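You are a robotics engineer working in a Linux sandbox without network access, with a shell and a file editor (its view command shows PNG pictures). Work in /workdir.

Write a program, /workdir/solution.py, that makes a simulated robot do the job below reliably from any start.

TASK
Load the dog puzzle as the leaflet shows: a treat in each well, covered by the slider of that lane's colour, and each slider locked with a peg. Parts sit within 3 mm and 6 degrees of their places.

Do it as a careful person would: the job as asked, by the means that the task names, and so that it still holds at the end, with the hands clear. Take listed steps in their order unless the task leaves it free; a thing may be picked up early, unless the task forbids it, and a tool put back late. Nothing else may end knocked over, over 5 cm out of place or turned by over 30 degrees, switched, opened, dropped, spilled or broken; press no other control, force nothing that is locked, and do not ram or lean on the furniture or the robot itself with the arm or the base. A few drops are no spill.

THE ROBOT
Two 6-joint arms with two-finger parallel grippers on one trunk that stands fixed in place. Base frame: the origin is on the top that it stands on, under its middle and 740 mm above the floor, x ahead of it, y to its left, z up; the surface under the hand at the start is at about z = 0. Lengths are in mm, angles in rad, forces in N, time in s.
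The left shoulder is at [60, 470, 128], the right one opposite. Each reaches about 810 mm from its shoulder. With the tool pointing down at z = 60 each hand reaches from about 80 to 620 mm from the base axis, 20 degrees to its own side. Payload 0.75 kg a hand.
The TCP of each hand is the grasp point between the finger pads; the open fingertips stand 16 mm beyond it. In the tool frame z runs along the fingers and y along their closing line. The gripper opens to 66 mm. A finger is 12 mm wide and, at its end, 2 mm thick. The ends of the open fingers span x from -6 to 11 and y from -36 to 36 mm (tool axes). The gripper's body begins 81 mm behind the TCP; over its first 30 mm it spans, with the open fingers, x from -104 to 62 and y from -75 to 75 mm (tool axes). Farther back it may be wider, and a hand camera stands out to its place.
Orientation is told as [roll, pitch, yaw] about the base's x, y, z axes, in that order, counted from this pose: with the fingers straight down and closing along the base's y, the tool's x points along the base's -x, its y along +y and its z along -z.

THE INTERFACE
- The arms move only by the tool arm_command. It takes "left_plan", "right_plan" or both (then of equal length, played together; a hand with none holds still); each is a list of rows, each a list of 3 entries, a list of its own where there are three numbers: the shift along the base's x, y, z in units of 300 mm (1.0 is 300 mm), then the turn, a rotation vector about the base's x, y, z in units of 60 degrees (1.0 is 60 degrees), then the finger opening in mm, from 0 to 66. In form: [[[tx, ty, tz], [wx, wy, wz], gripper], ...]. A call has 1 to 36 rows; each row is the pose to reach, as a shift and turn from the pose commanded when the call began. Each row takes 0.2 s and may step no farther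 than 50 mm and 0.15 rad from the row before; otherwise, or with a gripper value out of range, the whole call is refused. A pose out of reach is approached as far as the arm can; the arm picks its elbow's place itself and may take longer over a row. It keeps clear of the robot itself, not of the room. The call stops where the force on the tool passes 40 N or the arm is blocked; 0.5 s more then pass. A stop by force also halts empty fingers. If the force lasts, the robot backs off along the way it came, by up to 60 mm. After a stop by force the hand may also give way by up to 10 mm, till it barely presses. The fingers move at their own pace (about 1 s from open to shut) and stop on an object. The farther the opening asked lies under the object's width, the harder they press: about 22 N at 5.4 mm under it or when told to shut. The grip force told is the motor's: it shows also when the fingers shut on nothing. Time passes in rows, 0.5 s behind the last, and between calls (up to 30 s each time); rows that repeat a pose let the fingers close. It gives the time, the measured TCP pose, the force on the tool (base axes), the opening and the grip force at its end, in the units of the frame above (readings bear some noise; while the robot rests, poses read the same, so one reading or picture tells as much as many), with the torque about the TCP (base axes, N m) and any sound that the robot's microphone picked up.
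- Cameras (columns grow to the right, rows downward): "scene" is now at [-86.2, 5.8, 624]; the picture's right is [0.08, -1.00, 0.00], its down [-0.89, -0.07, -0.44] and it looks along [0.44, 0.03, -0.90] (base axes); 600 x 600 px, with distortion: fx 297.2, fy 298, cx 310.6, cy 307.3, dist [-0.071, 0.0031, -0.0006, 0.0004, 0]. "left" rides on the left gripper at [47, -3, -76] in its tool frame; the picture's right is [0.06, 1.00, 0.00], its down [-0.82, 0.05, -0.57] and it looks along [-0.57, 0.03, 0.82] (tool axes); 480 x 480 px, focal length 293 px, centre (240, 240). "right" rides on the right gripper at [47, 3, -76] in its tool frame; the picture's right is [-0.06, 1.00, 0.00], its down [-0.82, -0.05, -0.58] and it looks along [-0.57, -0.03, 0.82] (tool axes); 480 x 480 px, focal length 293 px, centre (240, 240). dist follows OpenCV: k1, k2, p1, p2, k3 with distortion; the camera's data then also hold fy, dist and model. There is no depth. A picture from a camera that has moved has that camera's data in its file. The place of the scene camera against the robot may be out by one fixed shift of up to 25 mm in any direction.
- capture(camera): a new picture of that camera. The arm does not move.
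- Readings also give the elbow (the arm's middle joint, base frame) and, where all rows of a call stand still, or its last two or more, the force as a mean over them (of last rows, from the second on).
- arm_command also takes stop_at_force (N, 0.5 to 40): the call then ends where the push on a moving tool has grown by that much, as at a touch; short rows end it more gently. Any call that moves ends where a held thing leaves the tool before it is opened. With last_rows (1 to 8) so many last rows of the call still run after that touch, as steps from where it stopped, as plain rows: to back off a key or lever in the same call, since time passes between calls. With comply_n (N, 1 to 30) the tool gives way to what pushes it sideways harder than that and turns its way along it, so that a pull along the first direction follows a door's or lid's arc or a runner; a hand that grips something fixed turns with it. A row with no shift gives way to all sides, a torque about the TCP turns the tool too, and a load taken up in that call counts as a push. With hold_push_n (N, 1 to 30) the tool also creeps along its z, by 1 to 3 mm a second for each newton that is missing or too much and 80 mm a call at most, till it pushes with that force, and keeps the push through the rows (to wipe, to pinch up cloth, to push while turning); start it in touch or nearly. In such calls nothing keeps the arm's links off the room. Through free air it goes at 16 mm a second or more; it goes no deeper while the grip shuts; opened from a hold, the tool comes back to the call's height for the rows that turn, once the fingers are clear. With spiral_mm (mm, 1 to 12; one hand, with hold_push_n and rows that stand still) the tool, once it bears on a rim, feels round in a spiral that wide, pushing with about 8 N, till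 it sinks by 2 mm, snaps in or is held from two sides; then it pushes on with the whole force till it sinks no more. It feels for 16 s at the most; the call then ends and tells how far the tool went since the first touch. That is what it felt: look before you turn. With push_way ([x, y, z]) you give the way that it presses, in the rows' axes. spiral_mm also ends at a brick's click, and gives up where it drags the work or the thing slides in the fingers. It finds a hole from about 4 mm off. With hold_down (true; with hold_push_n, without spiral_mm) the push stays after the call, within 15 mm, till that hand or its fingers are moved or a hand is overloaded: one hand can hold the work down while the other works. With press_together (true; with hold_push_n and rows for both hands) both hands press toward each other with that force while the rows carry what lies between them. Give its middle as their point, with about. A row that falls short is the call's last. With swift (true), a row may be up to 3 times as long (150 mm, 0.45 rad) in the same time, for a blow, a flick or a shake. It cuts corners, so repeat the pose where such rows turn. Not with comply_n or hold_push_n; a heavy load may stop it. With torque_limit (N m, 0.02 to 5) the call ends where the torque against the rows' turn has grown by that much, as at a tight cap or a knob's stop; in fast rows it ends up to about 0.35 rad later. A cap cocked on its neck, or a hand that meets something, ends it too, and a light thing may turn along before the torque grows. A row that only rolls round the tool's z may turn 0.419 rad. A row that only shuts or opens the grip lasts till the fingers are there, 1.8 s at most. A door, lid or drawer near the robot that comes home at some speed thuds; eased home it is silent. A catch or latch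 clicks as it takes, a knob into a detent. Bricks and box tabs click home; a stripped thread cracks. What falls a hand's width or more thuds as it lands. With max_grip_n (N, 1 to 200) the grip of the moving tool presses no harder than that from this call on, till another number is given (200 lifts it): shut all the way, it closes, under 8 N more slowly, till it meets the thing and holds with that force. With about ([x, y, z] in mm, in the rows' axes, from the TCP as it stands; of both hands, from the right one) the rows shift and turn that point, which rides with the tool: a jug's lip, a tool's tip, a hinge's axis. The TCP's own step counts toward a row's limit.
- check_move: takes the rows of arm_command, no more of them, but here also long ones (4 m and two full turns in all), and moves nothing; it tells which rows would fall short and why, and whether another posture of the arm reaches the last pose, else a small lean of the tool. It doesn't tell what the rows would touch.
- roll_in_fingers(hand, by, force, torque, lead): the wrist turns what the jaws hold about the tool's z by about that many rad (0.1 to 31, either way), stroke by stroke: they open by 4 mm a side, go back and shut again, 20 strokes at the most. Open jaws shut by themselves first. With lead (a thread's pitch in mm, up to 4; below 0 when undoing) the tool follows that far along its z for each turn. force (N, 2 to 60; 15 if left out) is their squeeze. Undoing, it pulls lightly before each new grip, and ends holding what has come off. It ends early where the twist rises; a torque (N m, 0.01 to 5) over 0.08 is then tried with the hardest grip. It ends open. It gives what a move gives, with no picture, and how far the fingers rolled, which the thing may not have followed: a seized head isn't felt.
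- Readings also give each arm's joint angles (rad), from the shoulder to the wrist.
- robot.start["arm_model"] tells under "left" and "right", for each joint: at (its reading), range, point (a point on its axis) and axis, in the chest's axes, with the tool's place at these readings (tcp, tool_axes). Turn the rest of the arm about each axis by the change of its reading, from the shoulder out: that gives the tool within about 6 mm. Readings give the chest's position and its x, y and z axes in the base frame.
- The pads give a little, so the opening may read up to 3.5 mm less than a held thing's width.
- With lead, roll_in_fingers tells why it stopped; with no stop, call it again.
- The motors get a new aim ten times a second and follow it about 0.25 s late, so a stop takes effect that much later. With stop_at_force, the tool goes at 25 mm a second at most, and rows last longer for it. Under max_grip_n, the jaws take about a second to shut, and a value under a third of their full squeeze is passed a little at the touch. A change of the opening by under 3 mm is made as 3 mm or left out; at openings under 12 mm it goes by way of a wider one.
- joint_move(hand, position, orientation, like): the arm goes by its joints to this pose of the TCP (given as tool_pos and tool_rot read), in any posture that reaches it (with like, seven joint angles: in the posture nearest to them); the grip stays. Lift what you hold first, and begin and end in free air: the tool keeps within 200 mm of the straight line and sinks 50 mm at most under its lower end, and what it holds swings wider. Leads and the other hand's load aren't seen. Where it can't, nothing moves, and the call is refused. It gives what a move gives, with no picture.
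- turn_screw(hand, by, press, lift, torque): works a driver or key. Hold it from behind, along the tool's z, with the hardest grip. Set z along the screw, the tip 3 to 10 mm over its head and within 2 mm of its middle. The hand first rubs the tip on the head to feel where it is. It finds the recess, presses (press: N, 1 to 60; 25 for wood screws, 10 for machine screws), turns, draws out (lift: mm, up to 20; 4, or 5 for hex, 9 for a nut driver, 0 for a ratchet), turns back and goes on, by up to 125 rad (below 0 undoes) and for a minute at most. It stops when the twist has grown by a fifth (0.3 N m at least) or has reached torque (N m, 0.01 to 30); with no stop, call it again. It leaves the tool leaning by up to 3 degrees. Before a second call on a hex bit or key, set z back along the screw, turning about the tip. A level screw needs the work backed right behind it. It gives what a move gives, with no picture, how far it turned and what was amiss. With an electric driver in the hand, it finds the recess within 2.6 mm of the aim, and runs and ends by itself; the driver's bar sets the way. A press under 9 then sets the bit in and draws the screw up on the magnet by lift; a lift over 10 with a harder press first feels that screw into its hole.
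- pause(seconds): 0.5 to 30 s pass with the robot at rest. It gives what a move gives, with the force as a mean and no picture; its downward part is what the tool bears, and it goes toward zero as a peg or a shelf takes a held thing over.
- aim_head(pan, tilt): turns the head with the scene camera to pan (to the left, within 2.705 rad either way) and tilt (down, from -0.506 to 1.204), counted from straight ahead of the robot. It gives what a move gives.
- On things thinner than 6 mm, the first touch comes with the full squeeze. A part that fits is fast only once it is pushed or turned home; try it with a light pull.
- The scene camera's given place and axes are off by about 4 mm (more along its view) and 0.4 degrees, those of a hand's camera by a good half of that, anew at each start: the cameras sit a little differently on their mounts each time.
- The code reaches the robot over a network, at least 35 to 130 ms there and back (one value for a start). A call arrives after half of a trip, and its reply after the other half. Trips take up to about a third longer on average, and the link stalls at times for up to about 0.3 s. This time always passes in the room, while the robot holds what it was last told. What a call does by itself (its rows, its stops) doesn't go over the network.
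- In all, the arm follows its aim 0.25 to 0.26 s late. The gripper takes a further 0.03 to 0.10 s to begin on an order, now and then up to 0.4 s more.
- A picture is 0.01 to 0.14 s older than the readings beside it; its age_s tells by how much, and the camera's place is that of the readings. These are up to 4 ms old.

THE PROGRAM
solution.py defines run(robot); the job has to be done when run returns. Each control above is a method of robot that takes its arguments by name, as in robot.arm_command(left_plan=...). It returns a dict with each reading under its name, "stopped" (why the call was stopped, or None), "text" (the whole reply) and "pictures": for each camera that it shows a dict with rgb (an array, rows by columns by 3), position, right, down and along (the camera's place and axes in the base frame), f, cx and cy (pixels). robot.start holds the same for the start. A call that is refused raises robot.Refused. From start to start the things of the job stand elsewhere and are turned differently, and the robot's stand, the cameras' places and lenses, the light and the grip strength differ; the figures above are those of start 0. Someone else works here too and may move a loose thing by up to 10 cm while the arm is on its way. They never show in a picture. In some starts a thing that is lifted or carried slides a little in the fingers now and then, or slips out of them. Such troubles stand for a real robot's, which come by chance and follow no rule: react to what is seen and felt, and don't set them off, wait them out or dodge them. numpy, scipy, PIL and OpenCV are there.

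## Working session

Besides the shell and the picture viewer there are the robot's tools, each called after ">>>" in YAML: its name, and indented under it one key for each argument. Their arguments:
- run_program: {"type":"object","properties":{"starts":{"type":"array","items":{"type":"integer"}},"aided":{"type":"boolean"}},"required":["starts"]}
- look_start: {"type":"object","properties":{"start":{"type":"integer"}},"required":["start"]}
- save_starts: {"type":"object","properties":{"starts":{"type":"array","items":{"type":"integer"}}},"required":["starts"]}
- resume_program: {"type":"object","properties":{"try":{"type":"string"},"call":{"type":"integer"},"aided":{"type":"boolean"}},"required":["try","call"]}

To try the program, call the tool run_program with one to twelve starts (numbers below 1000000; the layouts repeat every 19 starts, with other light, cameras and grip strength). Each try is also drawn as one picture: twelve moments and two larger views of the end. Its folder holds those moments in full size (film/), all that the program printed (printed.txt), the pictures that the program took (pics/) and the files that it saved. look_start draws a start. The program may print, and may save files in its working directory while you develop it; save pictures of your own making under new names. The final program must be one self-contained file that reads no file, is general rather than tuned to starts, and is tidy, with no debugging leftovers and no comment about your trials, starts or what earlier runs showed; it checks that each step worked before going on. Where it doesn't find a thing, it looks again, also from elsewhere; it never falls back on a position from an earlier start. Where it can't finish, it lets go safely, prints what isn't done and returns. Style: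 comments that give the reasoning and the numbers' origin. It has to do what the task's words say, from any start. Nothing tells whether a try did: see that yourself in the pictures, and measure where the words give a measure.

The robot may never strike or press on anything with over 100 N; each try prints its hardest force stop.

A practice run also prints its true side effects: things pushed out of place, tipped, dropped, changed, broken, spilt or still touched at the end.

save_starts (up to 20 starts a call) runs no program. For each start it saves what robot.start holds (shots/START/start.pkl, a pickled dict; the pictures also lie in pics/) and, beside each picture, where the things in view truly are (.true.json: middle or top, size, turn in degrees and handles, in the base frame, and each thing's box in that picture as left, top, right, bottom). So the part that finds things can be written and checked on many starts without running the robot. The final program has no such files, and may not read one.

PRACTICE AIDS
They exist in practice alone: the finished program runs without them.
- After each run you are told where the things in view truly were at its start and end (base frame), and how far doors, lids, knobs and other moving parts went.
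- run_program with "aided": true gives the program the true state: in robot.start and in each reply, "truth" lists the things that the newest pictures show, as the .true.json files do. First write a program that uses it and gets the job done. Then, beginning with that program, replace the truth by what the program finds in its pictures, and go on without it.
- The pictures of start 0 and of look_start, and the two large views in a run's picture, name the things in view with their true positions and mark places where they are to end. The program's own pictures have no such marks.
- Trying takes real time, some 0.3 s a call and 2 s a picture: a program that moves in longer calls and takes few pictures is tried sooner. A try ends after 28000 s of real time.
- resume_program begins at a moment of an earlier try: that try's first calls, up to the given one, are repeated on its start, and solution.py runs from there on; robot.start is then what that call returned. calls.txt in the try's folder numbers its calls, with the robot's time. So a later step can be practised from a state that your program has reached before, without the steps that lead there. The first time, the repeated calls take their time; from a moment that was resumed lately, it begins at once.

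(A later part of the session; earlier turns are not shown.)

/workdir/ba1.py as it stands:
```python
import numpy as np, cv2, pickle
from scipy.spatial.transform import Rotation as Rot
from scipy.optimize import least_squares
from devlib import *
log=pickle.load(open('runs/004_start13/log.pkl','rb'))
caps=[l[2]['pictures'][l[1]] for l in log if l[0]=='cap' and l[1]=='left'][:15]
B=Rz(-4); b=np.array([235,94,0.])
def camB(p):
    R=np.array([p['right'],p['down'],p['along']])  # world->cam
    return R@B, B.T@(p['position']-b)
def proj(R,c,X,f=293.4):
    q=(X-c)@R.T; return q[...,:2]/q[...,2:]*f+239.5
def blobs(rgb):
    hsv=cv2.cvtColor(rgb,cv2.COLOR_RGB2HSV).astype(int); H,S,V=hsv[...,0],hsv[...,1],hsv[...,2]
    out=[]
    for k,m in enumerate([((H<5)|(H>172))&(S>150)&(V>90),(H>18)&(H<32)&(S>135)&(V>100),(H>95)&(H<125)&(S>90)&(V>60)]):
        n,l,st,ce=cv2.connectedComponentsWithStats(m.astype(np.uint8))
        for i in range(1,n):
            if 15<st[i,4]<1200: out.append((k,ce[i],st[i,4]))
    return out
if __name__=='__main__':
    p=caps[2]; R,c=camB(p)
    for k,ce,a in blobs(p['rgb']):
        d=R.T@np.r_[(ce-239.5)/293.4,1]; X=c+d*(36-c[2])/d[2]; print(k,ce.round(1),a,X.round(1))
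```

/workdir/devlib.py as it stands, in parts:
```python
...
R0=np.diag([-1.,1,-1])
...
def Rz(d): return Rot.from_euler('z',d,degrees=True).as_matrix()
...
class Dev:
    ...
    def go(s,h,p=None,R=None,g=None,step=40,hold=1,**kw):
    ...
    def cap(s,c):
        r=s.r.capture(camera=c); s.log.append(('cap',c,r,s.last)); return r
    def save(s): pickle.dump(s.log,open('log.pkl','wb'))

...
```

View /workdir/v/m.png

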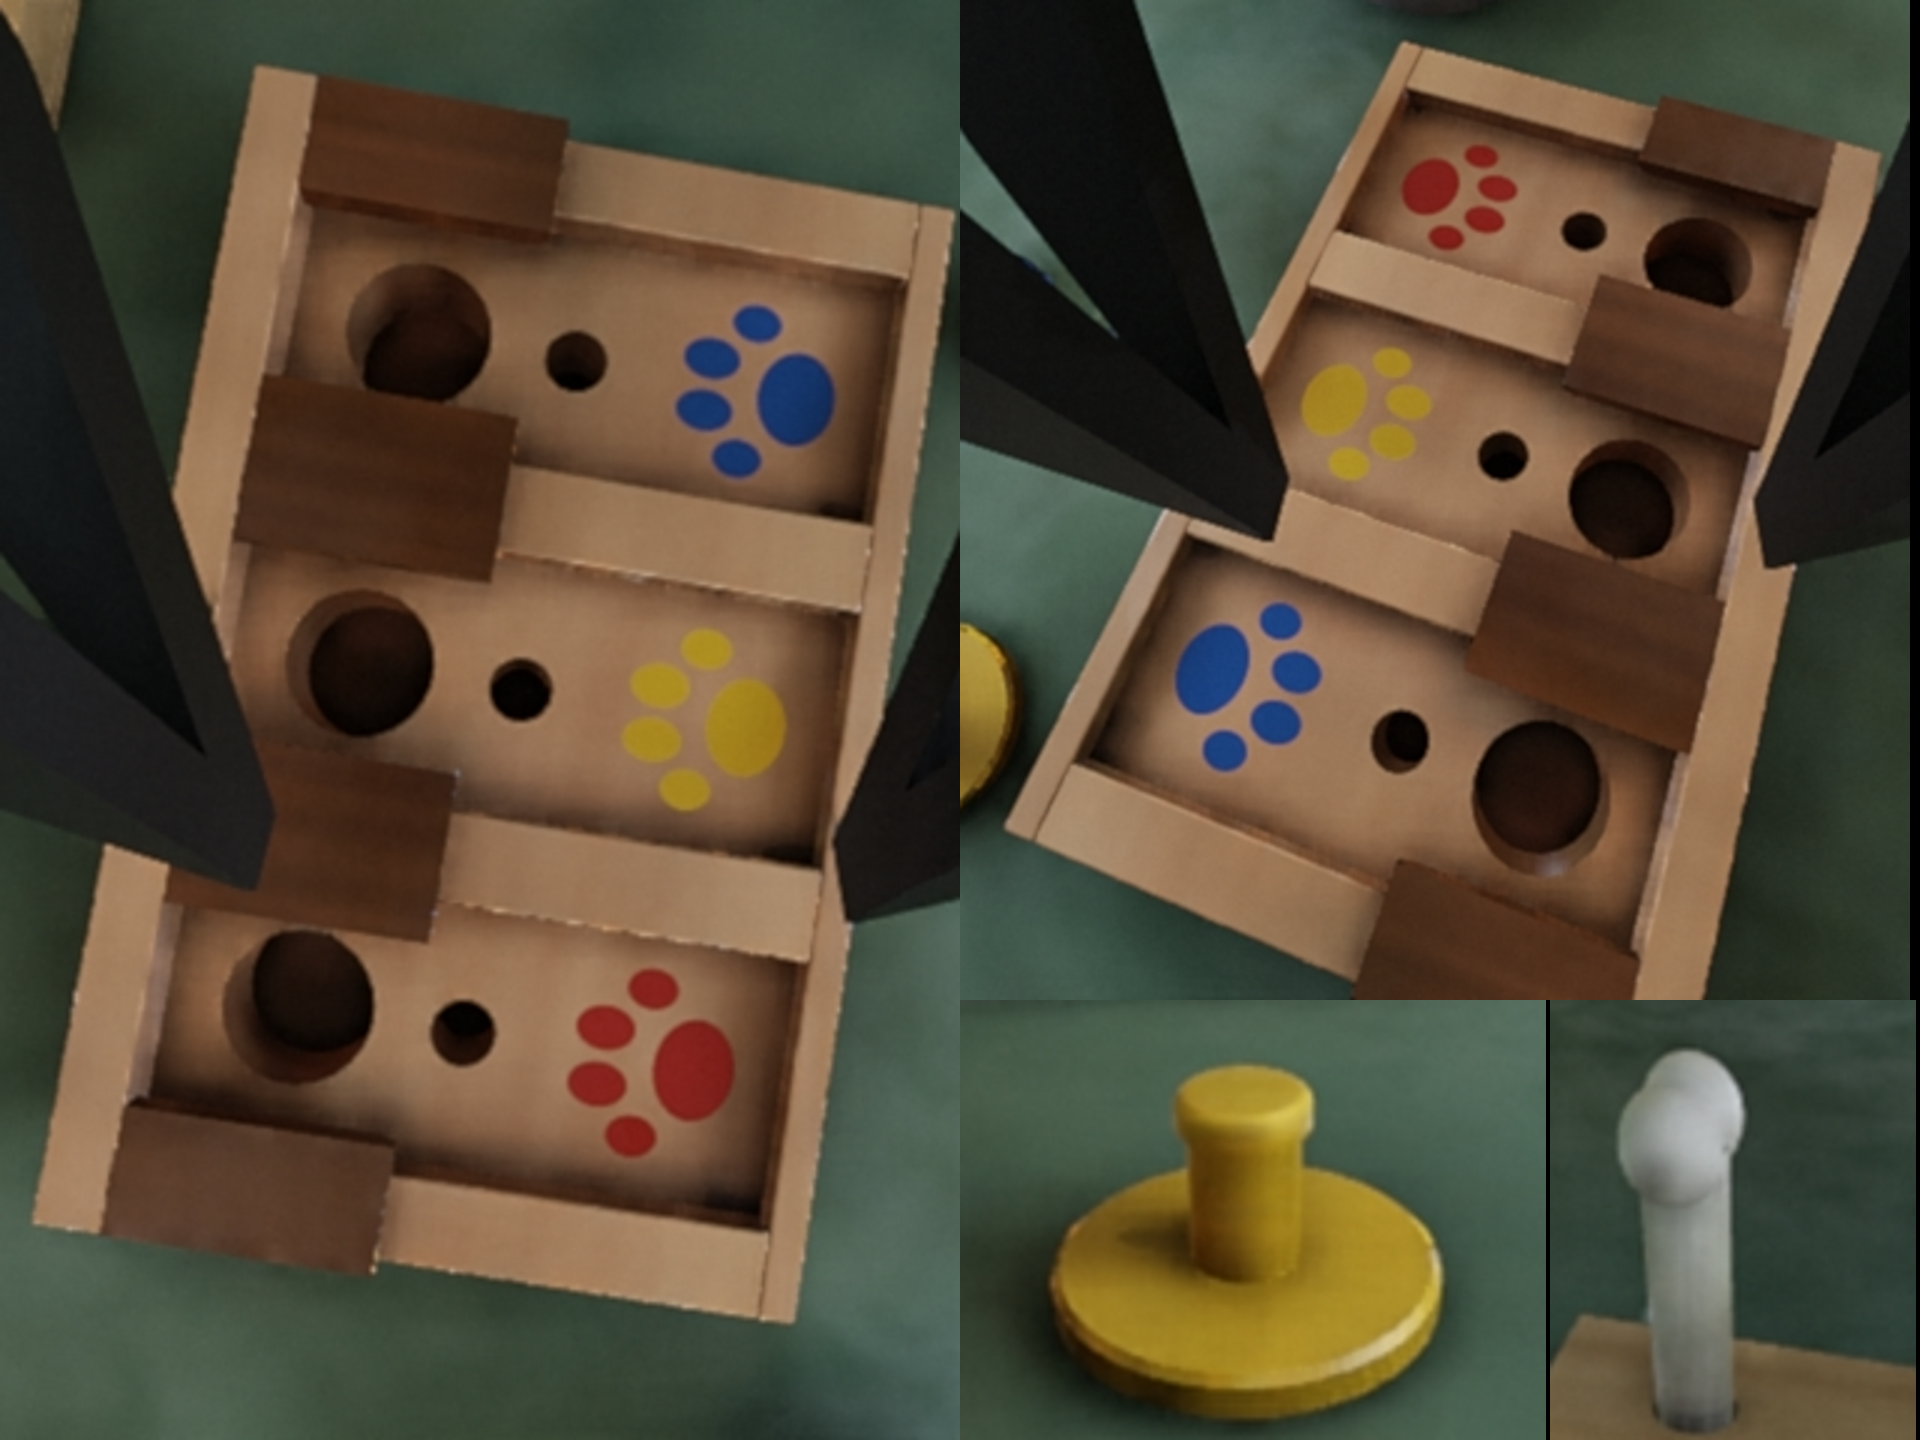

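```bash
cd /workdir; cat > ba2.py <<'EOF'
from ba1 import *
from scipy.ndimage import map_coordinates, gaussian_filter, binary_dilation
from scipy.sparse import lil_matrix
G=dict(P=78,zf=32,zr=43,lane=29.5,gap=21,lipy=12,back=66,front=-72,wy=38,wr=17,hy=1,hr=7,zb=48,
 py=-44,pa=12,pb=9,t1x=6.3,t1y=-23,t1a=5,t1b=6.6,t2x=16.3,t2y=-33,t2a=4.6,t2b=5.6)
keys=list(G)
def model(g):
    pts=[];tan=[];tag=[]
    def ell(cx,cy,z,a,b,n,t):
        th=np.arange(n)*2*np.pi/n
        pts.append(np.c_[cx+a*np.cos(th),cy+b*np.sin(th),np.full(n,z)]); tan.append(np.c_[-a*np.sin(th),b*np.cos(th),0*th]); tag.extend([t]*n)
    def seg(A,B_,n,t):
        A=np.array(A,float);B_=np.array(B_,float);u=np.linspace(.12,.88,n)[:,None]
        pts.append(A+(B_-A)*u);tan.append(np.tile(B_-A,(n,1)));tag.extend([t]*n)
    for k in(-1,0,1):
        x=k*g['P'];z=g['zf']
        ell(x,g['py'],z,g['pa'],g['pb'],12,'paw')
        for s in(-1,1):
            ell(x+s*g['t1x'],g['t1y'],z,g['t1a'],g['t1b'],8,'paw'); ell(x+s*g['t2x'],g['t2y'],z,g['t2a'],g['t2b'],8,'paw')
            seg([x+s*g['lane'],g['front'],g['zr']],[x+s*g['lane'],g['lipy']-8,g['zr']],6,'rail')
            seg([x+s*g['gap'],g['lipy'],48],[x+s*g['gap'],g['back'],48],6,'lipside')
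            e=x+s*g['P']/2 if abs(k+s)<2 else s*125
            seg([x+s*g['gap'],g['lipy'],48],[e,g['lipy'],48],3,'lipfront')
            seg([x+s*g['gap'],g['back'],48],[e,g['back'],48],4,'lipback')
        ell(x,g['hy'],z,g['hr'],g['hr'],12,'hole'); ell(x,g['wy'],z,g['wr'],g['wr'],16,'well')
        seg([x-g['lane'],g['front'],g['zr']],[x+g['lane'],g['front'],g['zr']],5,'frontin')
    seg([-125,80,g['zb']],[125,80,g['zb']],20,'oback'); seg([-125,-80,g['zr']],[125,-80,g['zr']],20,'ofront')
    for s in(-1,1):
        seg([s*125,-80,g['zr']],[s*125,g['lipy'],g['zr']],10,'oside'); seg([s*125,g['lipy'],48],[s*125,80,48],8,'oside2')
    T=np.vstack(tan)
    return np.vstack(pts),T/np.linalg.norm(T,axis=1)[:,None],np.array(tag)
# pose from blobs
poses=[]
for p in caps:
    R,c=camB(p); M=[]
    for k in range(3):
        for (x,y) in[(0,G['py']),(G['t1x'],G['t1y']),(-G['t1x'],G['t1y']),(G['t2x'],G['t2y']),(-G['t2x'],G['t2y'])]: M.append((k,[x+(k-1)*G['P'],y,G['zf']]))
    bl=blobs(p['rgb']); MX=np.array([m[1] for m in M]); Mk=np.array([m[0] for m in M])
    uv=proj(R,c,MX); best=None
    for dx in range(-30,31,2):
        for dy in range(-30,31,2):
            sc=sum(np.exp(-np.min(np.sum((uv[Mk==k]+[dx,dy]-ce)**2,1))/30) for k,ce,a in bl)
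            if best is None or sc>best[0]: best=(sc,dx,dy)
    O=[];I=[]
    for k,ce,a in bl:
        d=np.linalg.norm(uv+best[1:]-ce,axis=1)+1e3*(Mk!=k); j=d.argmin()
        if d[j]<8: O.append(MX[j]);I.append(ce)
    O=np.array(O);I=np.array(I)
    f=lambda v: np.r_[(proj(Rot.from_rotvec(v[:3]).as_matrix()@R,c+v[3:],O)-I).ravel(),v[:3]*15,v[3:]*.05]
    v=least_squares(f,np.zeros(6),loss='soft_l1').x
    poses.append([Rot.from_rotvec(v[:3]).as_matrix()@R,c+v[3:]])
g=np.array([G[k] for k in keys],float)
imgs=[gaussian_filter(p['rgb'].astype(float),(0.6,0.6,0)) for p in caps]
fing=binary_dilation(np.median([p['rgb'].max(2) for p in caps],0)<45,iterations=4)&binary_dilation(np.percentile([p['rgb'].max(2) for p in caps],85,0)<70,iterations=4)
for it,rad in enumerate([6,5,4,3,2.5,2,2]):
    X,T,tag=model(dict(zip(keys,g))); obs=[]
    for i,(R,c) in enumerate(poses):
        uv=proj(R,c,X); t=proj(R,c,X+.1*T)-uv; t/=np.linalg.norm(t,axis=1)[:,None]; n=np.c_[t[:,1],-t[:,0]]
        s=np.arange(-rad,rad+.01,.25); Q=uv[:,None]+n[:,None]*s[None,:,None]
        prof=np.stack([map_coordinates(imgs[i][...,ch],[Q[...,1],Q[...,0]],order=3,mode='nearest') for ch in range(3)],-1)
        gr=np.linalg.norm(np.gradient(prof,axis=1),axis=2)*4
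        j=gr.argmax(1); ok=(j>0)&(j<len(s)-1)&(gr.max(1)>10)&(uv.min(1)>6)&(uv.max(1)<473)
        ui=np.clip(uv.round().astype(int),0,479); ok&=~fing[ui[:,1],ui[:,0]]
        ok&=~((tag=='oback')&(c[1]>80))&~((tag=='ofront')&(c[1]<-80))&~(np.char.startswith(tag,'oside')&(c[0]*np.sign(X[:,0])>125))
        idx=np.where(ok)[0]; a,b_,c_=gr[idx,j[idx]-1],gr[idx,j[idx]],gr[idx,j[idx]+1]
        so=s[j[idx]]+.25*.5*(a-c_)/(a-2*b_+c_)
        obs.append((idx,uv[idx]+n[idx]*so[:,None],n[idx]))
    def res(v):
        X,_,_=model(dict(zip(keys,v[:len(keys)]))); r=[]
        for i,(R,c) in enumerate(poses):
            w=v[len(keys)+6*i:][:6]; idx,q,n=obs[i]
            r.append(((proj(Rot.from_rotvec(w[:3]).as_matrix()@R,c+w[3:],X[idx])-q)*n).sum(1))
        return np.concatenate(r)
    sol=least_squares(res,np.r_[g,np.zeros(6*len(poses))],loss='cauchy',f_scale=max(.4,rad/4),x_scale='jac',max_nfev=12)
    g=sol.x[:len(keys)]
    for i in range(len(poses)):
        w=sol.x[len(keys)+6*i:][:6]; poses[i]=[Rot.from_rotvec(w[:3]).as_matrix()@poses[i][0],poses[i][1]+w[3:]]
print({k:round(float(x),2) for k,x in zip(keys,g)})
tg=np.concatenate([tag[o[0]] for o in obs])
for t in sorted(set(tg)): r=sol.fun[tg==t]; print(t,len(r),np.median(r).round(2),np.median(abs(r)).round(2),end=' | ')
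print()
for p,(R,c) in zip(caps,poses):
    Rr,cr=camB(p); print((c-cr).round(1),np.degrees(Rot.from_matrix(R.T@Rr).as_rotvec()).round(2),'cam frame',np.degrees(Rot.from_matrix(Rr@R.T).as_rotvec()).round(2))
pickle.dump((poses,dict(zip(keys,g))),open('ba.pkl','wb'))
X,T,tag=model(dict(zip(keys,g))); W=[]
for i in(2,8):
    im=cv2.resize(caps[i]['rgb'],None,fx=2,fy=2,interpolation=cv2.INTER_CUBIC)
    for u in proj(*poses[i],X): cv2.circle(im,tuple(((u+.5)*2-.5).round().astype(int).tolist()),1,(0,255,255),-1)
    W.append(im[::-1,::-1])
cv2.imwrite('v/m.png',np.hstack(W)[...,::-1])
EOF
time python3 ba2.py
```

```text
{'P': 78.01, 'zf': 32.11, 'zr': 39.0, 'lane': 29.22, 'gap': 20.88, 'lipy': 11.82, 'back': 66.96, 'front': -72.3, 'wy': 38.84, 'wr': 17.12, 'hy': 1.67, 'hr': 7.2, 'zb': 48.0, 'py': -44.15, 'pa': 11.11, 'pb': 8.9, 't1x': 6.25, 't1y': -23.27, 't1a': 4.86, 't1b': 6.49, 't2x': 16.35, 't2y': -32.69, 't2a': 4.46, 't2b': 5.55}
frontin 176 -0.26 0.28 | hole 79 0.81 0.86 | lipback 3 1.07 1.07 | lipfront 11 0.4 0.81 | lipside 348 -0.36 0.74 | ofront 3 -0.21 1.03 | oside 176 0.17 0.47 | oside2 122 -0.01 0.58 | paw 1763 -0.07 0.17 | rail 458 -0.04 0.26 | well 121 0.25 1.06 | 
[-6.2  7.2 -1. ] [-1.7   2.42  1.09] cam frame [ 2.61 -0.48 -1.69]
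[-2.  -0.   5.7] [-1.14  1.6   1.72] cam frame [ 1.79 -0.77 -1.74]
[-1.2  3.3  5.1] [-1.61  1.41  2.36] cam frame [ 1.66 -1.2  -2.44]
[-3.1  7.9  1.3] [-2.54  2.45  1.63] cam frame [ 0.44 -2.79 -2.67]
[-4.3  6.9 -0.3] [-2.51  2.04  1.68] cam frame [-2.27 -1.03 -2.66]
[-3.6  7.9 -1.6] [-1.53  2.22  1.51] cam frame [-1.23 -2.25 -1.72]
[-3.4  8.9 -1.3] [-2.3   1.97  1.72] cam frame [-2.04 -1.58 -2.33]
[-6.3  7.2 -1.8] [-1.64  2.21  2.2 ] cam frame [-1.36 -1.55 -2.85]
[-2.   8.5 -1.9] [-2.8   1.9   1.65] cam frame [-3.4   1.3  -0.95]
[-2.3  9.2 -4.4] [-1.73  2.78  1.41] cam frame [-3.2   1.15 -1.09]
[-4.7  5.7  0.3] [-2.48  1.97  1.41] cam frame [-2.26 -1.1  -2.39]
[-2.2  5.5  3.9] [-1.81  2.    1.86] cam frame [ 2.25 -0.6  -2.31]
[-2.8  7.1  3.2] [-2.12  2.53  2.11] cam frame [ 2.84 -0.74 -2.59]
[-1.  -0.9  2.3] [-0.04  2.6   1.64] cam frame [ 1.65  2.53 -0.57]
[-5.6  8.6 -0.5] [-2.02  2.55  1.11] cam frame [ 2.81 -0.73 -1.84]
real	0m6.645s
user	0m8.081s
sys	0m0.199s
```

View /workdir/v/m.png

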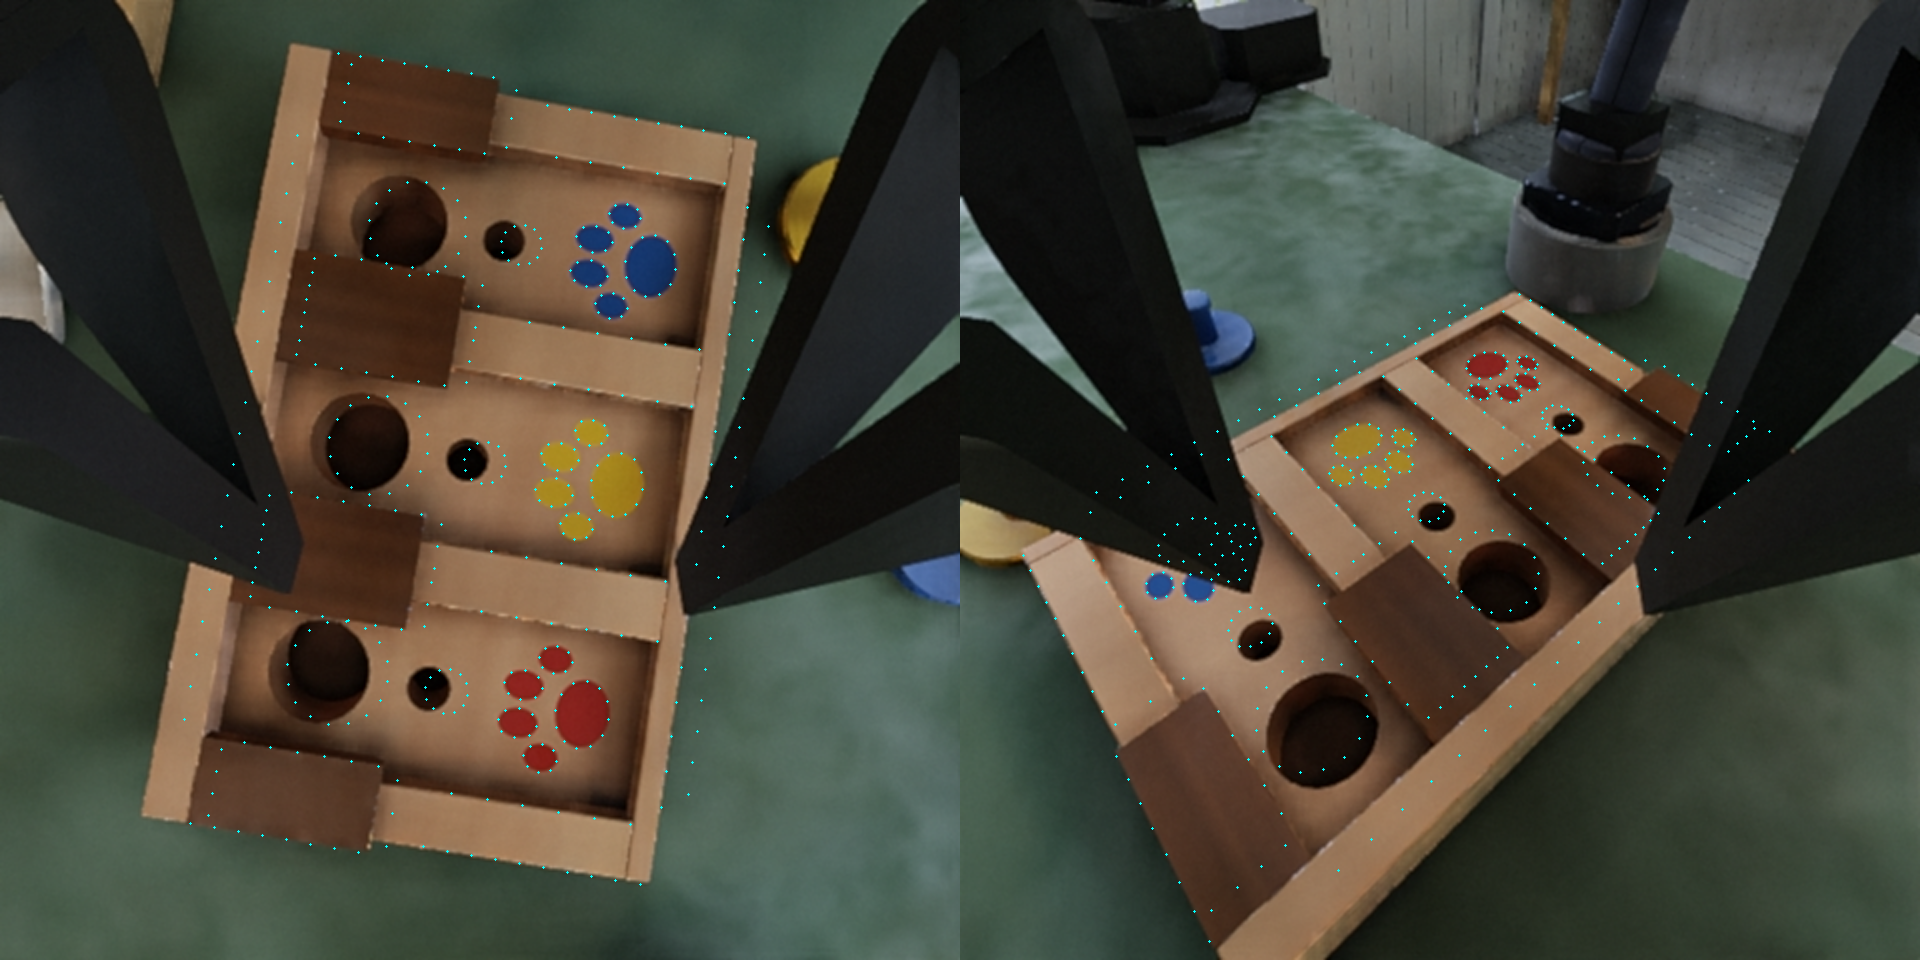

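```bash
cd /workdir; sed -i 's/zr=43,lane=29.5,gap=21,lipy=12,back=66,front=-72,wy=38,wr=17,hy=1,hr=7/zr=40,lane=29.5,gap=21,lipy=9,back=66,front=-72,wy=38,wr=17,hy=1,hr=7/; s/py=-44,pa=12,pb=9,t1x=6.3,t1y=-23,/py=-51,pa=11.1,pb=9,t1x=6.3,t1y=-30.1,/; s/t2y=-33/t2y=-39.6/' ba2.py; python3 ba2.py | head -8
```

```text
{'P': 77.96, 'zf': 34.35, 'zr': 41.5, 'lane': 29.12, 'gap': 20.91, 'lipy': 10.11, 'back': 66.09, 'front': -71.98, 'wy': 37.18, 'wr': 16.73, 'hy': 0.15, 'hr': 7.06, 'zb': 48.11, 'py': -52.17, 'pa': 11.03, 'pb': 8.99, 't1x': 6.26, 't1y': -31.2, 't1a': 4.78, 't1b': 6.52, 't2x': 16.37, 't2y': -40.43, 't2a': 4.4, 't2b': 5.6}
frontin 185 -0.01 0.1 | hole 471 -0.03 0.11 | lipback 296 -0.01 0.12 | lipfront 210 0.03 0.15 | lipside 357 0.02 0.15 | oback 170 -0.02 0.12 | ofront 238 0.0 0.11 | oside 173 -0.02 0.13 | oside2 135 -0.01 0.13 | paw 1762 -0.02 0.12 | rail 464 -0.15 0.19 | well 563 -0.03 0.13 | 
[-4.5  0.6  4.6] [-1.96  3.08  1.14] cam frame [ 3.3  -0.6  -1.84]
[-0.6  3.   6.9] [-3.54  1.92  1.66] cam frame [ 2.41 -3.1  -1.87]
[-0.1  1.9  6.6] [-3.41  1.73  2.28] cam frame [ 2.2  -2.95 -2.5 ]
[-3.2  1.6  2.5] [-3.01  2.4   1.63] cam frame [ 0.11 -3.12 -2.78]
[-4.4  1.6 -0.4] [-3.23  2.02  1.66] cam frame [-2.99 -1.1  -2.67]
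[-0.5  4.5 -1.6] [-2.89  3.04  1.27] cam frame [-2.48 -3.25 -1.57]
```

View /workdir/v/m.png

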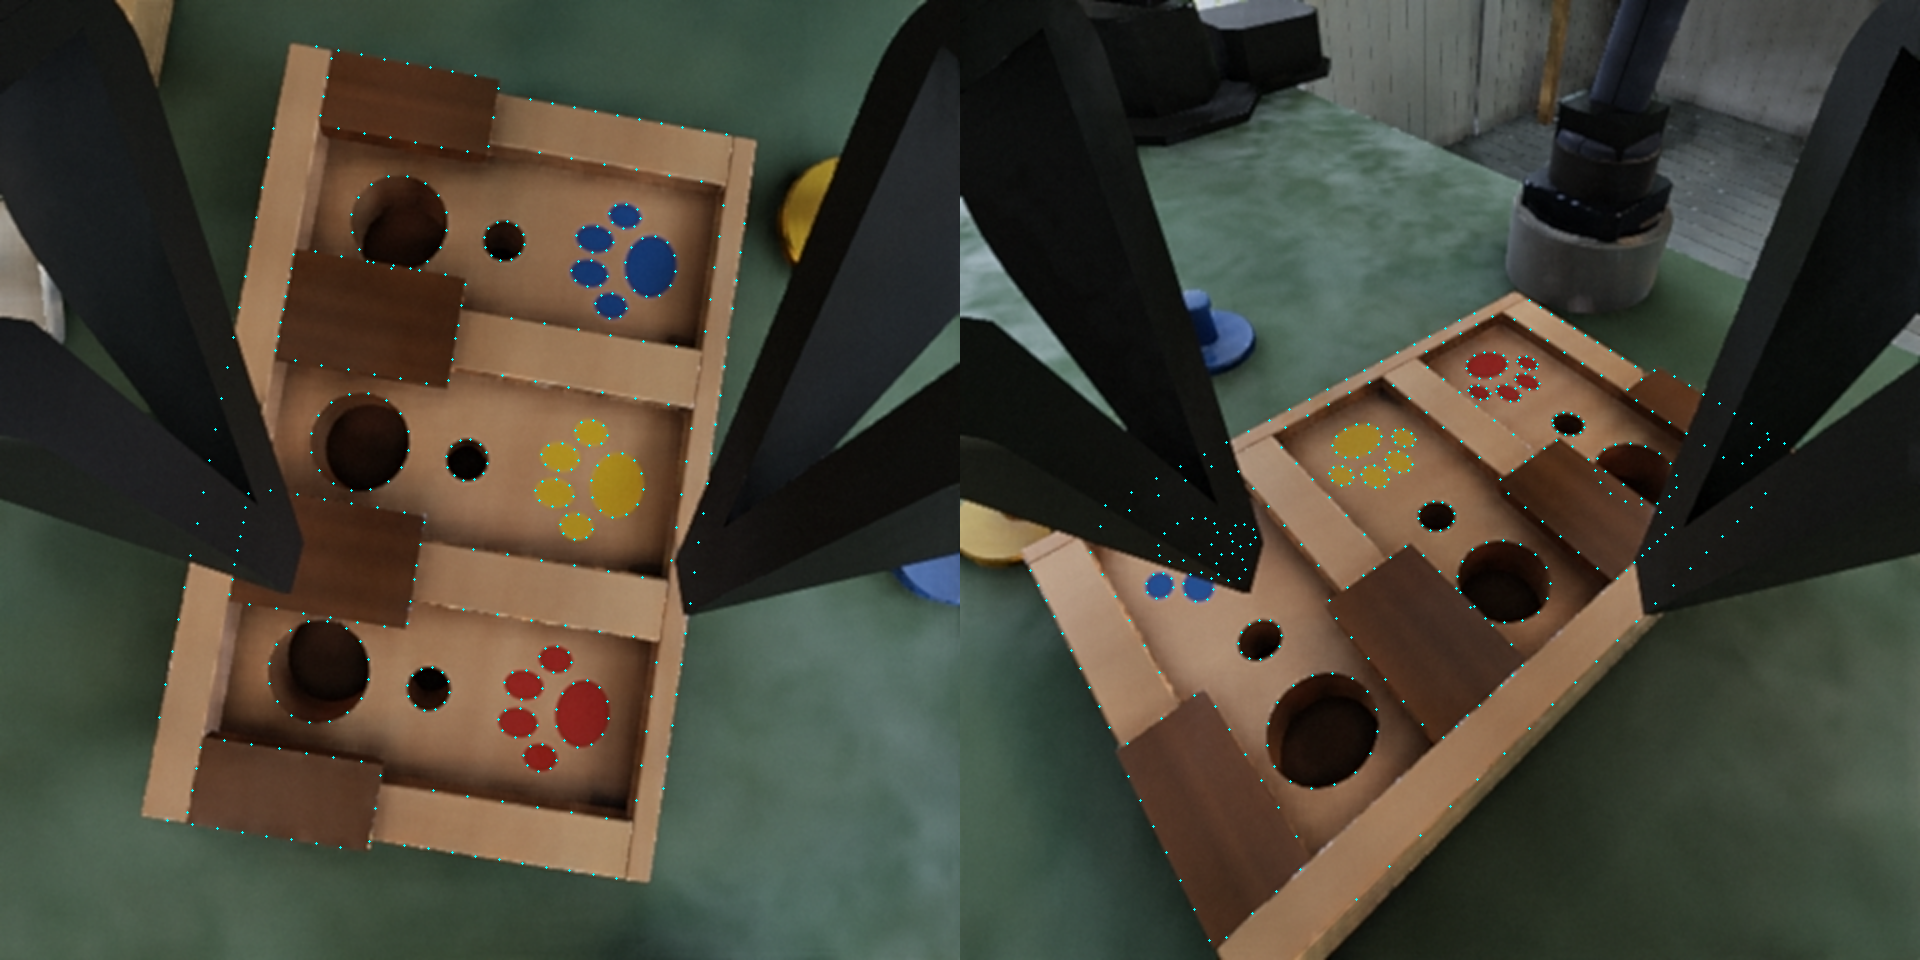

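```bash
cd /workdir; cat > reach.py <<'EOF'
import json,numpy as np
from devlib import *
def lean(h,p,lim=585):
    sh=np.array([60,470 if h=='L' else -470,128.]); d=np.r_[(p-sh)[:2],0]; d/=np.linalg.norm(d)
    for a in range(0,70):
        w=p+200*(np.cos(np.radians(a))*np.array([0,0,1])-np.sin(np.radians(a))*d)
        if np.linalg.norm(w-sh)<lim: return a
    return 99
for i in range(19):
    t=json.load(open(f'shots/{i}/pics/000_scene.true.json'))['things']
    b=[x for x in t if x['name'].startswith('dog')][0]; R=Rz(b['yaw']); c=np.r_[b['centre'][:2],0]
    P=lambda x,y,z:c+R@[x,y,z]
    f=lambda h,y,z:' '.join('%2d'%lean(h,P(k*78,y,z)) for k in(-1,0,1))
    sl=[np.array([x for x in t if x['name'].startswith(n)][0]['centre'])+[0,0,40] for n in('red','yel','blu')]
    print('%2d yaw%5d'%(i,b['yaw']),'treat L',f('L',37,70),'| peg L',f('L',0,125),'| slider R in',f('R',-26,85),'end',f('R',38,70),'| L in',f('L',-26,85),'end',f('L',38,70),'| pick R',[lean('R',s) for s in sl],'L',[lean('L',s) for s in sl])
EOF
python3 reach.py
```

```text
 0 yaw  166 treat L  7  0  0 | peg L  4  0  0 | slider R in  0  0  0 end  0  0  0 | L in  0  0  0 end  8  0  0 | pick R [0, 0, 0] L [99, 61, 52]
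 1 yaw   -2 treat L  0  0  0 | peg L  0  0  1 | slider R in  0  0  0 end  0  0  0 | L in  0  0  4 end  0  0  0 | pick R [0, 0, 0] L [99, 37, 99]
 2 yaw   77 treat L  0  0  0 | peg L  0  0  0 | slider R in  0 21 44 end  0 17 39 | L in  0  0  0 end  0  0  0 | pick R [0, 0, 0] L [99, 43, 0]
 3 yaw   32 treat L  0  0  0 | peg L  0  0  0 | slider R in  0  0 15 end  0  6 24 | L in  0  0  0 end  0  0  0 | pick R [2, 0, 0] L [99, 60, 40]
 4 yaw -140 treat L  0  0  0 | peg L  0  0  0 | slider R in 34 15  0 end 24  5  0 | L in  0  0  0 end  0  0  0 | pick R [0, 0, 0] L [99, 26, 15]
 5 yaw  -38 treat L  0  0  0 | peg L  0  0  0 | slider R in  0  0  0 end  7  0  0 | L in  0  0  0 end  0  0  0 | pick R [0, 0, 0] L [99, 50, 37]
 6 yaw  -88 treat L  0  0  6 | peg L  0  0  9 | slider R in  0  0  0 end  0  0  0 | L in  0  0  5 end  0  0  6 | pick R [0, 0, 0] L [99, 18, 43]
 7 yaw -173 treat L  0  0  0 | peg L  0  0  0 | slider R in 23 11  1 end  7  0  0 | L in  0  0  0 end  0  0  0 | pick R [0, 0, 0] L [99, 28, 3]
 8 yaw -100 treat L  0  0  0 | peg L  0  0  0 | slider R in 20  0  0 end 22  0  0 | L in  0  0  0 end  0  0  0 | pick R [0, 0, 0] L [99, 31, 21]
 9 yaw  -29 treat L  0  0  0 | peg L  0  0  0 | slider R in  0  0  0 end  4  0  0 | L in  0  0  0 end  0  0  0 | pick R [0, 0, 0] L [99, 99, 35]
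10 yaw -164 treat L  2  0  0 | peg L  0  0  0 | slider R in  7  0  0 end  0  0  0 | L in  0  0  0 end  2  0  0 | pick R [0, 0, 0] L [99, 35, 99]
11 yaw  175 treat L  0  0  0 | peg L  0  0  0 | slider R in 29 21 15 end 12  3  0 | L in  0  0  0 end  0  0  0 | pick R [0, 0, 0] L [99, 39, 49]
12 yaw  -13 treat L  0  0  9 | peg L  0  8 21 | slider R in  0  0  0 end  0  0  0 | L in  0 10 23 end  0  0  9 | pick R [0, 0, 0] L [99, 99, 54]
13 yaw   -4 treat L  0  0  0 | peg L  0  0  0 | slider R in  0  1  8 end 14 17 23 | L in  0  0  0 end  0  0  0 | pick R [0, 0, 0] L [99, 8, 8]
14 yaw  -12 treat L  0  0  0 | peg L  0  0  0 | slider R in  0  0  0 end  8 10 15 | L in  0  0  0 end  0  0  0 | pick R [0, 0, 0] L [99, 58, 20]
15 yaw -134 treat L  0  0  6 | peg L  0  0  2 | slider R in  2  0  0 end  0  0  0 | L in  0  0  0 end  0  0  6 | pick R [0, 0, 0] L [99, 99, 57]
16 yaw  149 treat L  9  0  0 | peg L  8  0  0 | slider R in  0  0  0 end  0  0  0 | L in  1  0  0 end  9  0  0 | pick R [0, 0, 0] L [99, 54, 58]
17 yaw  173 treat L  0  0  0 | peg L  0  0  0 | slider R in  1  0  0 end  0  0  0 | L in  0  0  0 end  0  0  0 | pick R [0, 0, 0] L [99, 30, 99]
18 yaw   -1 treat L  0  0  0 | peg L  0  0  0 | slider R in  0  0  0 end  0  1  8 | L in  0  0  0 end  0  0  0 | pick R [0, 0, 0] L [99, 31, 54]
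```

```bash
cd /workdir; cat >> devlib.py <<'EOF'

class Kin:
    def __init__(s,start,h):
        m=start['arm_model'][h]; k=[0,1,3,4,5,6]
        s.q0=np.array(m['at'])[k]; s.pt=np.array(m['point'])[k]+[0,0,128]; s.ax=np.array(m['axis'])[k]
        s.ax/=np.linalg.norm(s.ax,axis=1)[:,None]
        s.p0=np.array(m['tcp'])+[0,0,128]; s.R0=Rot.from_matrix(np.array(m['tool_axes']).T).as_matrix()
    def fk(s,q):
        R=np.eye(3);t=np.zeros(3);A=[];P=[]
        for j in range(6):
            A.append(R@s.ax[j]);P.append(R@s.pt[j]+t)
            r=Rot.from_rotvec(s.ax[j]*(q[j]-s.q0[j])).as_matrix()
            t=R@(s.pt[j]-r@s.pt[j])+t;R=R@r
        p=R@s.p0+t;A=np.array(A)
        return p,R@s.R0,np.vstack([np.cross(A,p-np.array(P)).T,A.T])
    def ik(s,p,R,q):
        q=np.array(q,float)
        for _ in range(40):
            pp,RR,J=s.fk(q); e=np.r_[p-pp,Rot.from_matrix(R@RR.T).as_rotvec()]
            d=np.linalg.solve(J,e); q+=d*min(1,.3/abs(d).max()+1e-12) if abs(d).max()>0 else 0
            if abs(d).max()<1e-7: break
        return q
def qread(r,h): return np.array(r[h+'_joint angles'])[[0,1,3,4,5,6]]
EOF
cat > solution.py <<'EOF'
import sys; sys.path.insert(0,'/workdir')
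from devlib import *
def run(robot):
    D=Dev(robot); K=Kin(robot.start,'left')
    T={}
    for t in robot.start['truth']: T.setdefault(t['name'],[]).append(t)
    b=np.array(T['dog puzzle board'][0]['centre'])
    D.go('right',[250,-380,260],R0)
    for k,(off,R) in enumerate([([-10,-10,100],R0),([-60,30,100],Rz(-90)@R0)]):
        D.go('left',b*[1,1,0]+off,R); D.cap('left')
        q0=K.ik(*D.cmd['left'],qread(D.last,'left'))
        seq=[1,2,3,4,5,6,5,4,3,2,1,0,-1,-2,-3,-4,-5,-6,-5,-4,-3,-2,-1,0,1,2,3,4,5,6,-6,6,0]
        for i,a in enumerate(seq):
            p,Rr,_=K.fk(q0+a*np.array([.004,.004,-.004,.006,.006,.006]))
            D.go('left',p,Rr,hold=1 if k==0 else 0)
            if k==0 or i%3==2: D.cap('left')
        D.last=robot.pause(seconds=3); D.log.append(('go',('left',)+D.cmd['left'],D.last)); D.cap('left')
    print(robot.check_move(left_plan=[[[-.3,-.3,0],[0,0,0],66],[[.3,-1.3,0],[0,0,0],66]]))
    print(robot.check_move(left_plan=[[[.1,0,0],[0,0,0],66]]))
    D.save()
EOF
```

```text
(no output)
```

>>> run_program:
  starts: [18]
  aided: true

```text
start 18: the program ran to its end; ended at 74 s after 121 calls; force stops 0; side effects: none; picture: runs/005_start18/film.png
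truly, at the start (base frame, mm): dog puzzle board middle [236.0, 32.0, 24.0], turned -1.0 degrees; liver treat middle [249.0, 357.0, 13.0], turned -92.0 degrees; red slider middle [357.0, -312.0, 17.0], turned -98.0 degrees; bone peg middle [469.0, 424.0, 41.0], turned -3.0 degrees; liver treat middle [262.0, 299.0, 13.0], turned -72.0 degrees; yellow slider middle [312.0, -159.0, 17.0], turned 109.0 degrees; bone peg middle [466.0, 360.0, 41.0], turned -3.0 degrees; liver treat middle [276.0, 241.0, 13.0], turned -52.0 degrees; blue slider middle [167.0, -265.0, 17.0], turned -113.0 degrees; bone peg middle [462.0, 295.0, 41.0], turned -3.0 degrees; treat dish middle [262.0, 299.0, 5.0], turned -77.0 degrees; leaflet middle [583.0, 27.0, 133.0], turned -85.0 degrees; peg block middle [466.0, 360.0, 11.0], turned -93.0 degrees
truly, at the end (base frame, mm): dog puzzle board middle [236.0, 32.0, 24.0], turned -1.0 degrees; liver treat middle [249.0, 357.0, 13.0], turned -92.0 degrees; red slider middle [357.0, -312.0, 17.0], turned -98.0 degrees; bone peg middle [469.0, 424.0, 41.0], turned -3.0 degrees; liver treat middle [262.0, 299.0, 13.0], turned -72.0 degrees; yellow slider middle [312.0, -159.0, 17.0], turned 109.0 degrees; bone peg middle [466.0, 360.0, 41.0], turned -3.0 degrees; liver treat middle [276.0, 241.0, 13.0], turned -52.0 degrees; blue slider middle [167.0, -265.0, 17.0], turned -113.0 degrees; bone peg middle [462.0, 295.0, 41.0], turned -3.0 degrees; treat dish middle [262.0, 299.0, 5.0], turned -77.0 degrees; leaflet middle [583.0, 27.0, 133.0], turned -85.0 degrees; potted coleus middle [650.0, -469.0, 136.0], turned -90.0 degrees
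'tilt': 0, 'foot_top_z': [0.0, 9.0]}, {'name': 'leaflet', 'centre': [583.0, 27.0, 133.0], 'size': [420.0, 193.0, 265.0], 'yaw': -85.0, 'tilt': 0, 'foot_top_z': [0.0, 265.0]}, {'name': 'peg block', 'centre': [466.0, 360.0, 11.0], 'size': [190.0, 50.0, 22.0], 'yaw': -93.0, 'tilt': 0, 'foot_top_z': [0.0, 22.0]}, {'name': 'potted coleus', 'centre': [650.0, -469.0, 136.0], 'size': [148.0, 147.0, 240.0], 'yaw': -90.0, 'tilt': 0, 'foot_top_z': [0.0, 273.0]}], 'pictures': {}}
{'stopped': None, 'text': 'every row is in reach', 'every row is in reach': '', 'truth': [{'name': 'dog puzzle board', 'centre': [236.0, 32.0, 24.0], 'size': [250.0, 160.0, 48.0], 'yaw': -1.0, 'tilt': 0, 'foot_top_z': [0.0, 48.0]}, {'name': 'liver treat', 'centre': [249.0, 357.0, 13.0], 'size': [17.0, 17.0, 17.0], 'yaw': -92.0, 'tilt': 0, 'foot_top_z': [4.0, 21.0]}, {'name': 'red slider', 'centre': [357.0, -312.0, 17.0], 'size': [56.0, 56.0, 33.0], 'yaw': -98.0, 'tilt': 0, 'foot_top_z': [0.0, 33.0]}, {'name': 'bone peg', 'centre': [469.0, 424.0, 41.0], 'size': [28.0, 16.0, 72.0], 'yaw': -3.0, 'tilt': 0, 'foot_top_z': [5.0, 77.0]}, {'name': 'liver treat', 'centre': [262.0, 299.0, 13.0], 'size': [17.0, 17.0, 17.0], 'yaw': -72.0, 'tilt': 0, 'foot_top_z': [4.0, 21.0]}, {'name': 'yellow slider', 'centre': [312.0, -159.0, 17.0], 'size': [56.0, 56.0, 33.0], 'yaw': 109.0, 'tilt': 0, 'foot_top_z': [0.0, 33.0]}, {'name': 'bone peg', 'centre': [466.0, 360.0, 41.0], 'size': [28.0, 16.0, 72.0], 'yaw': -3.0, 'tilt': 0, 'foot_top_z': [5.0, 77.0]}, {'name': 'liver treat', 'centre': [276.0, 241.0, 13.0], 'size': [17.0, 17.0, 17.0], 'yaw': -52.0, 'tilt': 0, 'foot_top_z': [4.0, 21.0]}, {'name': 'blue slider', 'centre': [167.0, -265.0, 17.0], 'size': [56.0, 56.0, 33.0], 'yaw': -113.0, 'tilt': 0, 'foot_top_z': [0.0, 33.0]}, {'name':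 'bone peg', 'centre': [462.0, 295.0, 41.0], 'size': [28.0, 16.0, 72.0], 'yaw': -3.0, 'tilt': 0, 'foot_top_z': [5.0, 77.0]}, {'name': 'treat dish', 'centre': [262.0, 299.0, 5.0], 'size': [190.0, 75.0, 9.0], 'yaw': -77.0, 'tilt': 0, 'foot_top_z': [0.0, 9.0]}, {'name': 'leaflet', 'centre': [583.0, 27.0, 133.0], 'size': [420.0, 193.0, 265.0], 'yaw': -85.0, 'tilt': 0, 'foot_top_z': [0.0, 265.0]}, {'name': 'peg block', 'centre': [466.0, 360.0, 11.0], 'size': [190.0, 50.0, 22.0], 'yaw': -93.0, 'tilt': 0, 'foot_top_z': [0.0, 22.0]}, {'name': 'potted coleus', 'centre': [650.0, -469.0, 136.0], 'size': [148.0, 147.0, 240.0], 'yaw': -90.0, 'tilt': 0, 'foot_top_z': [0.0, 273.0]}], 'pictures': {}}
```

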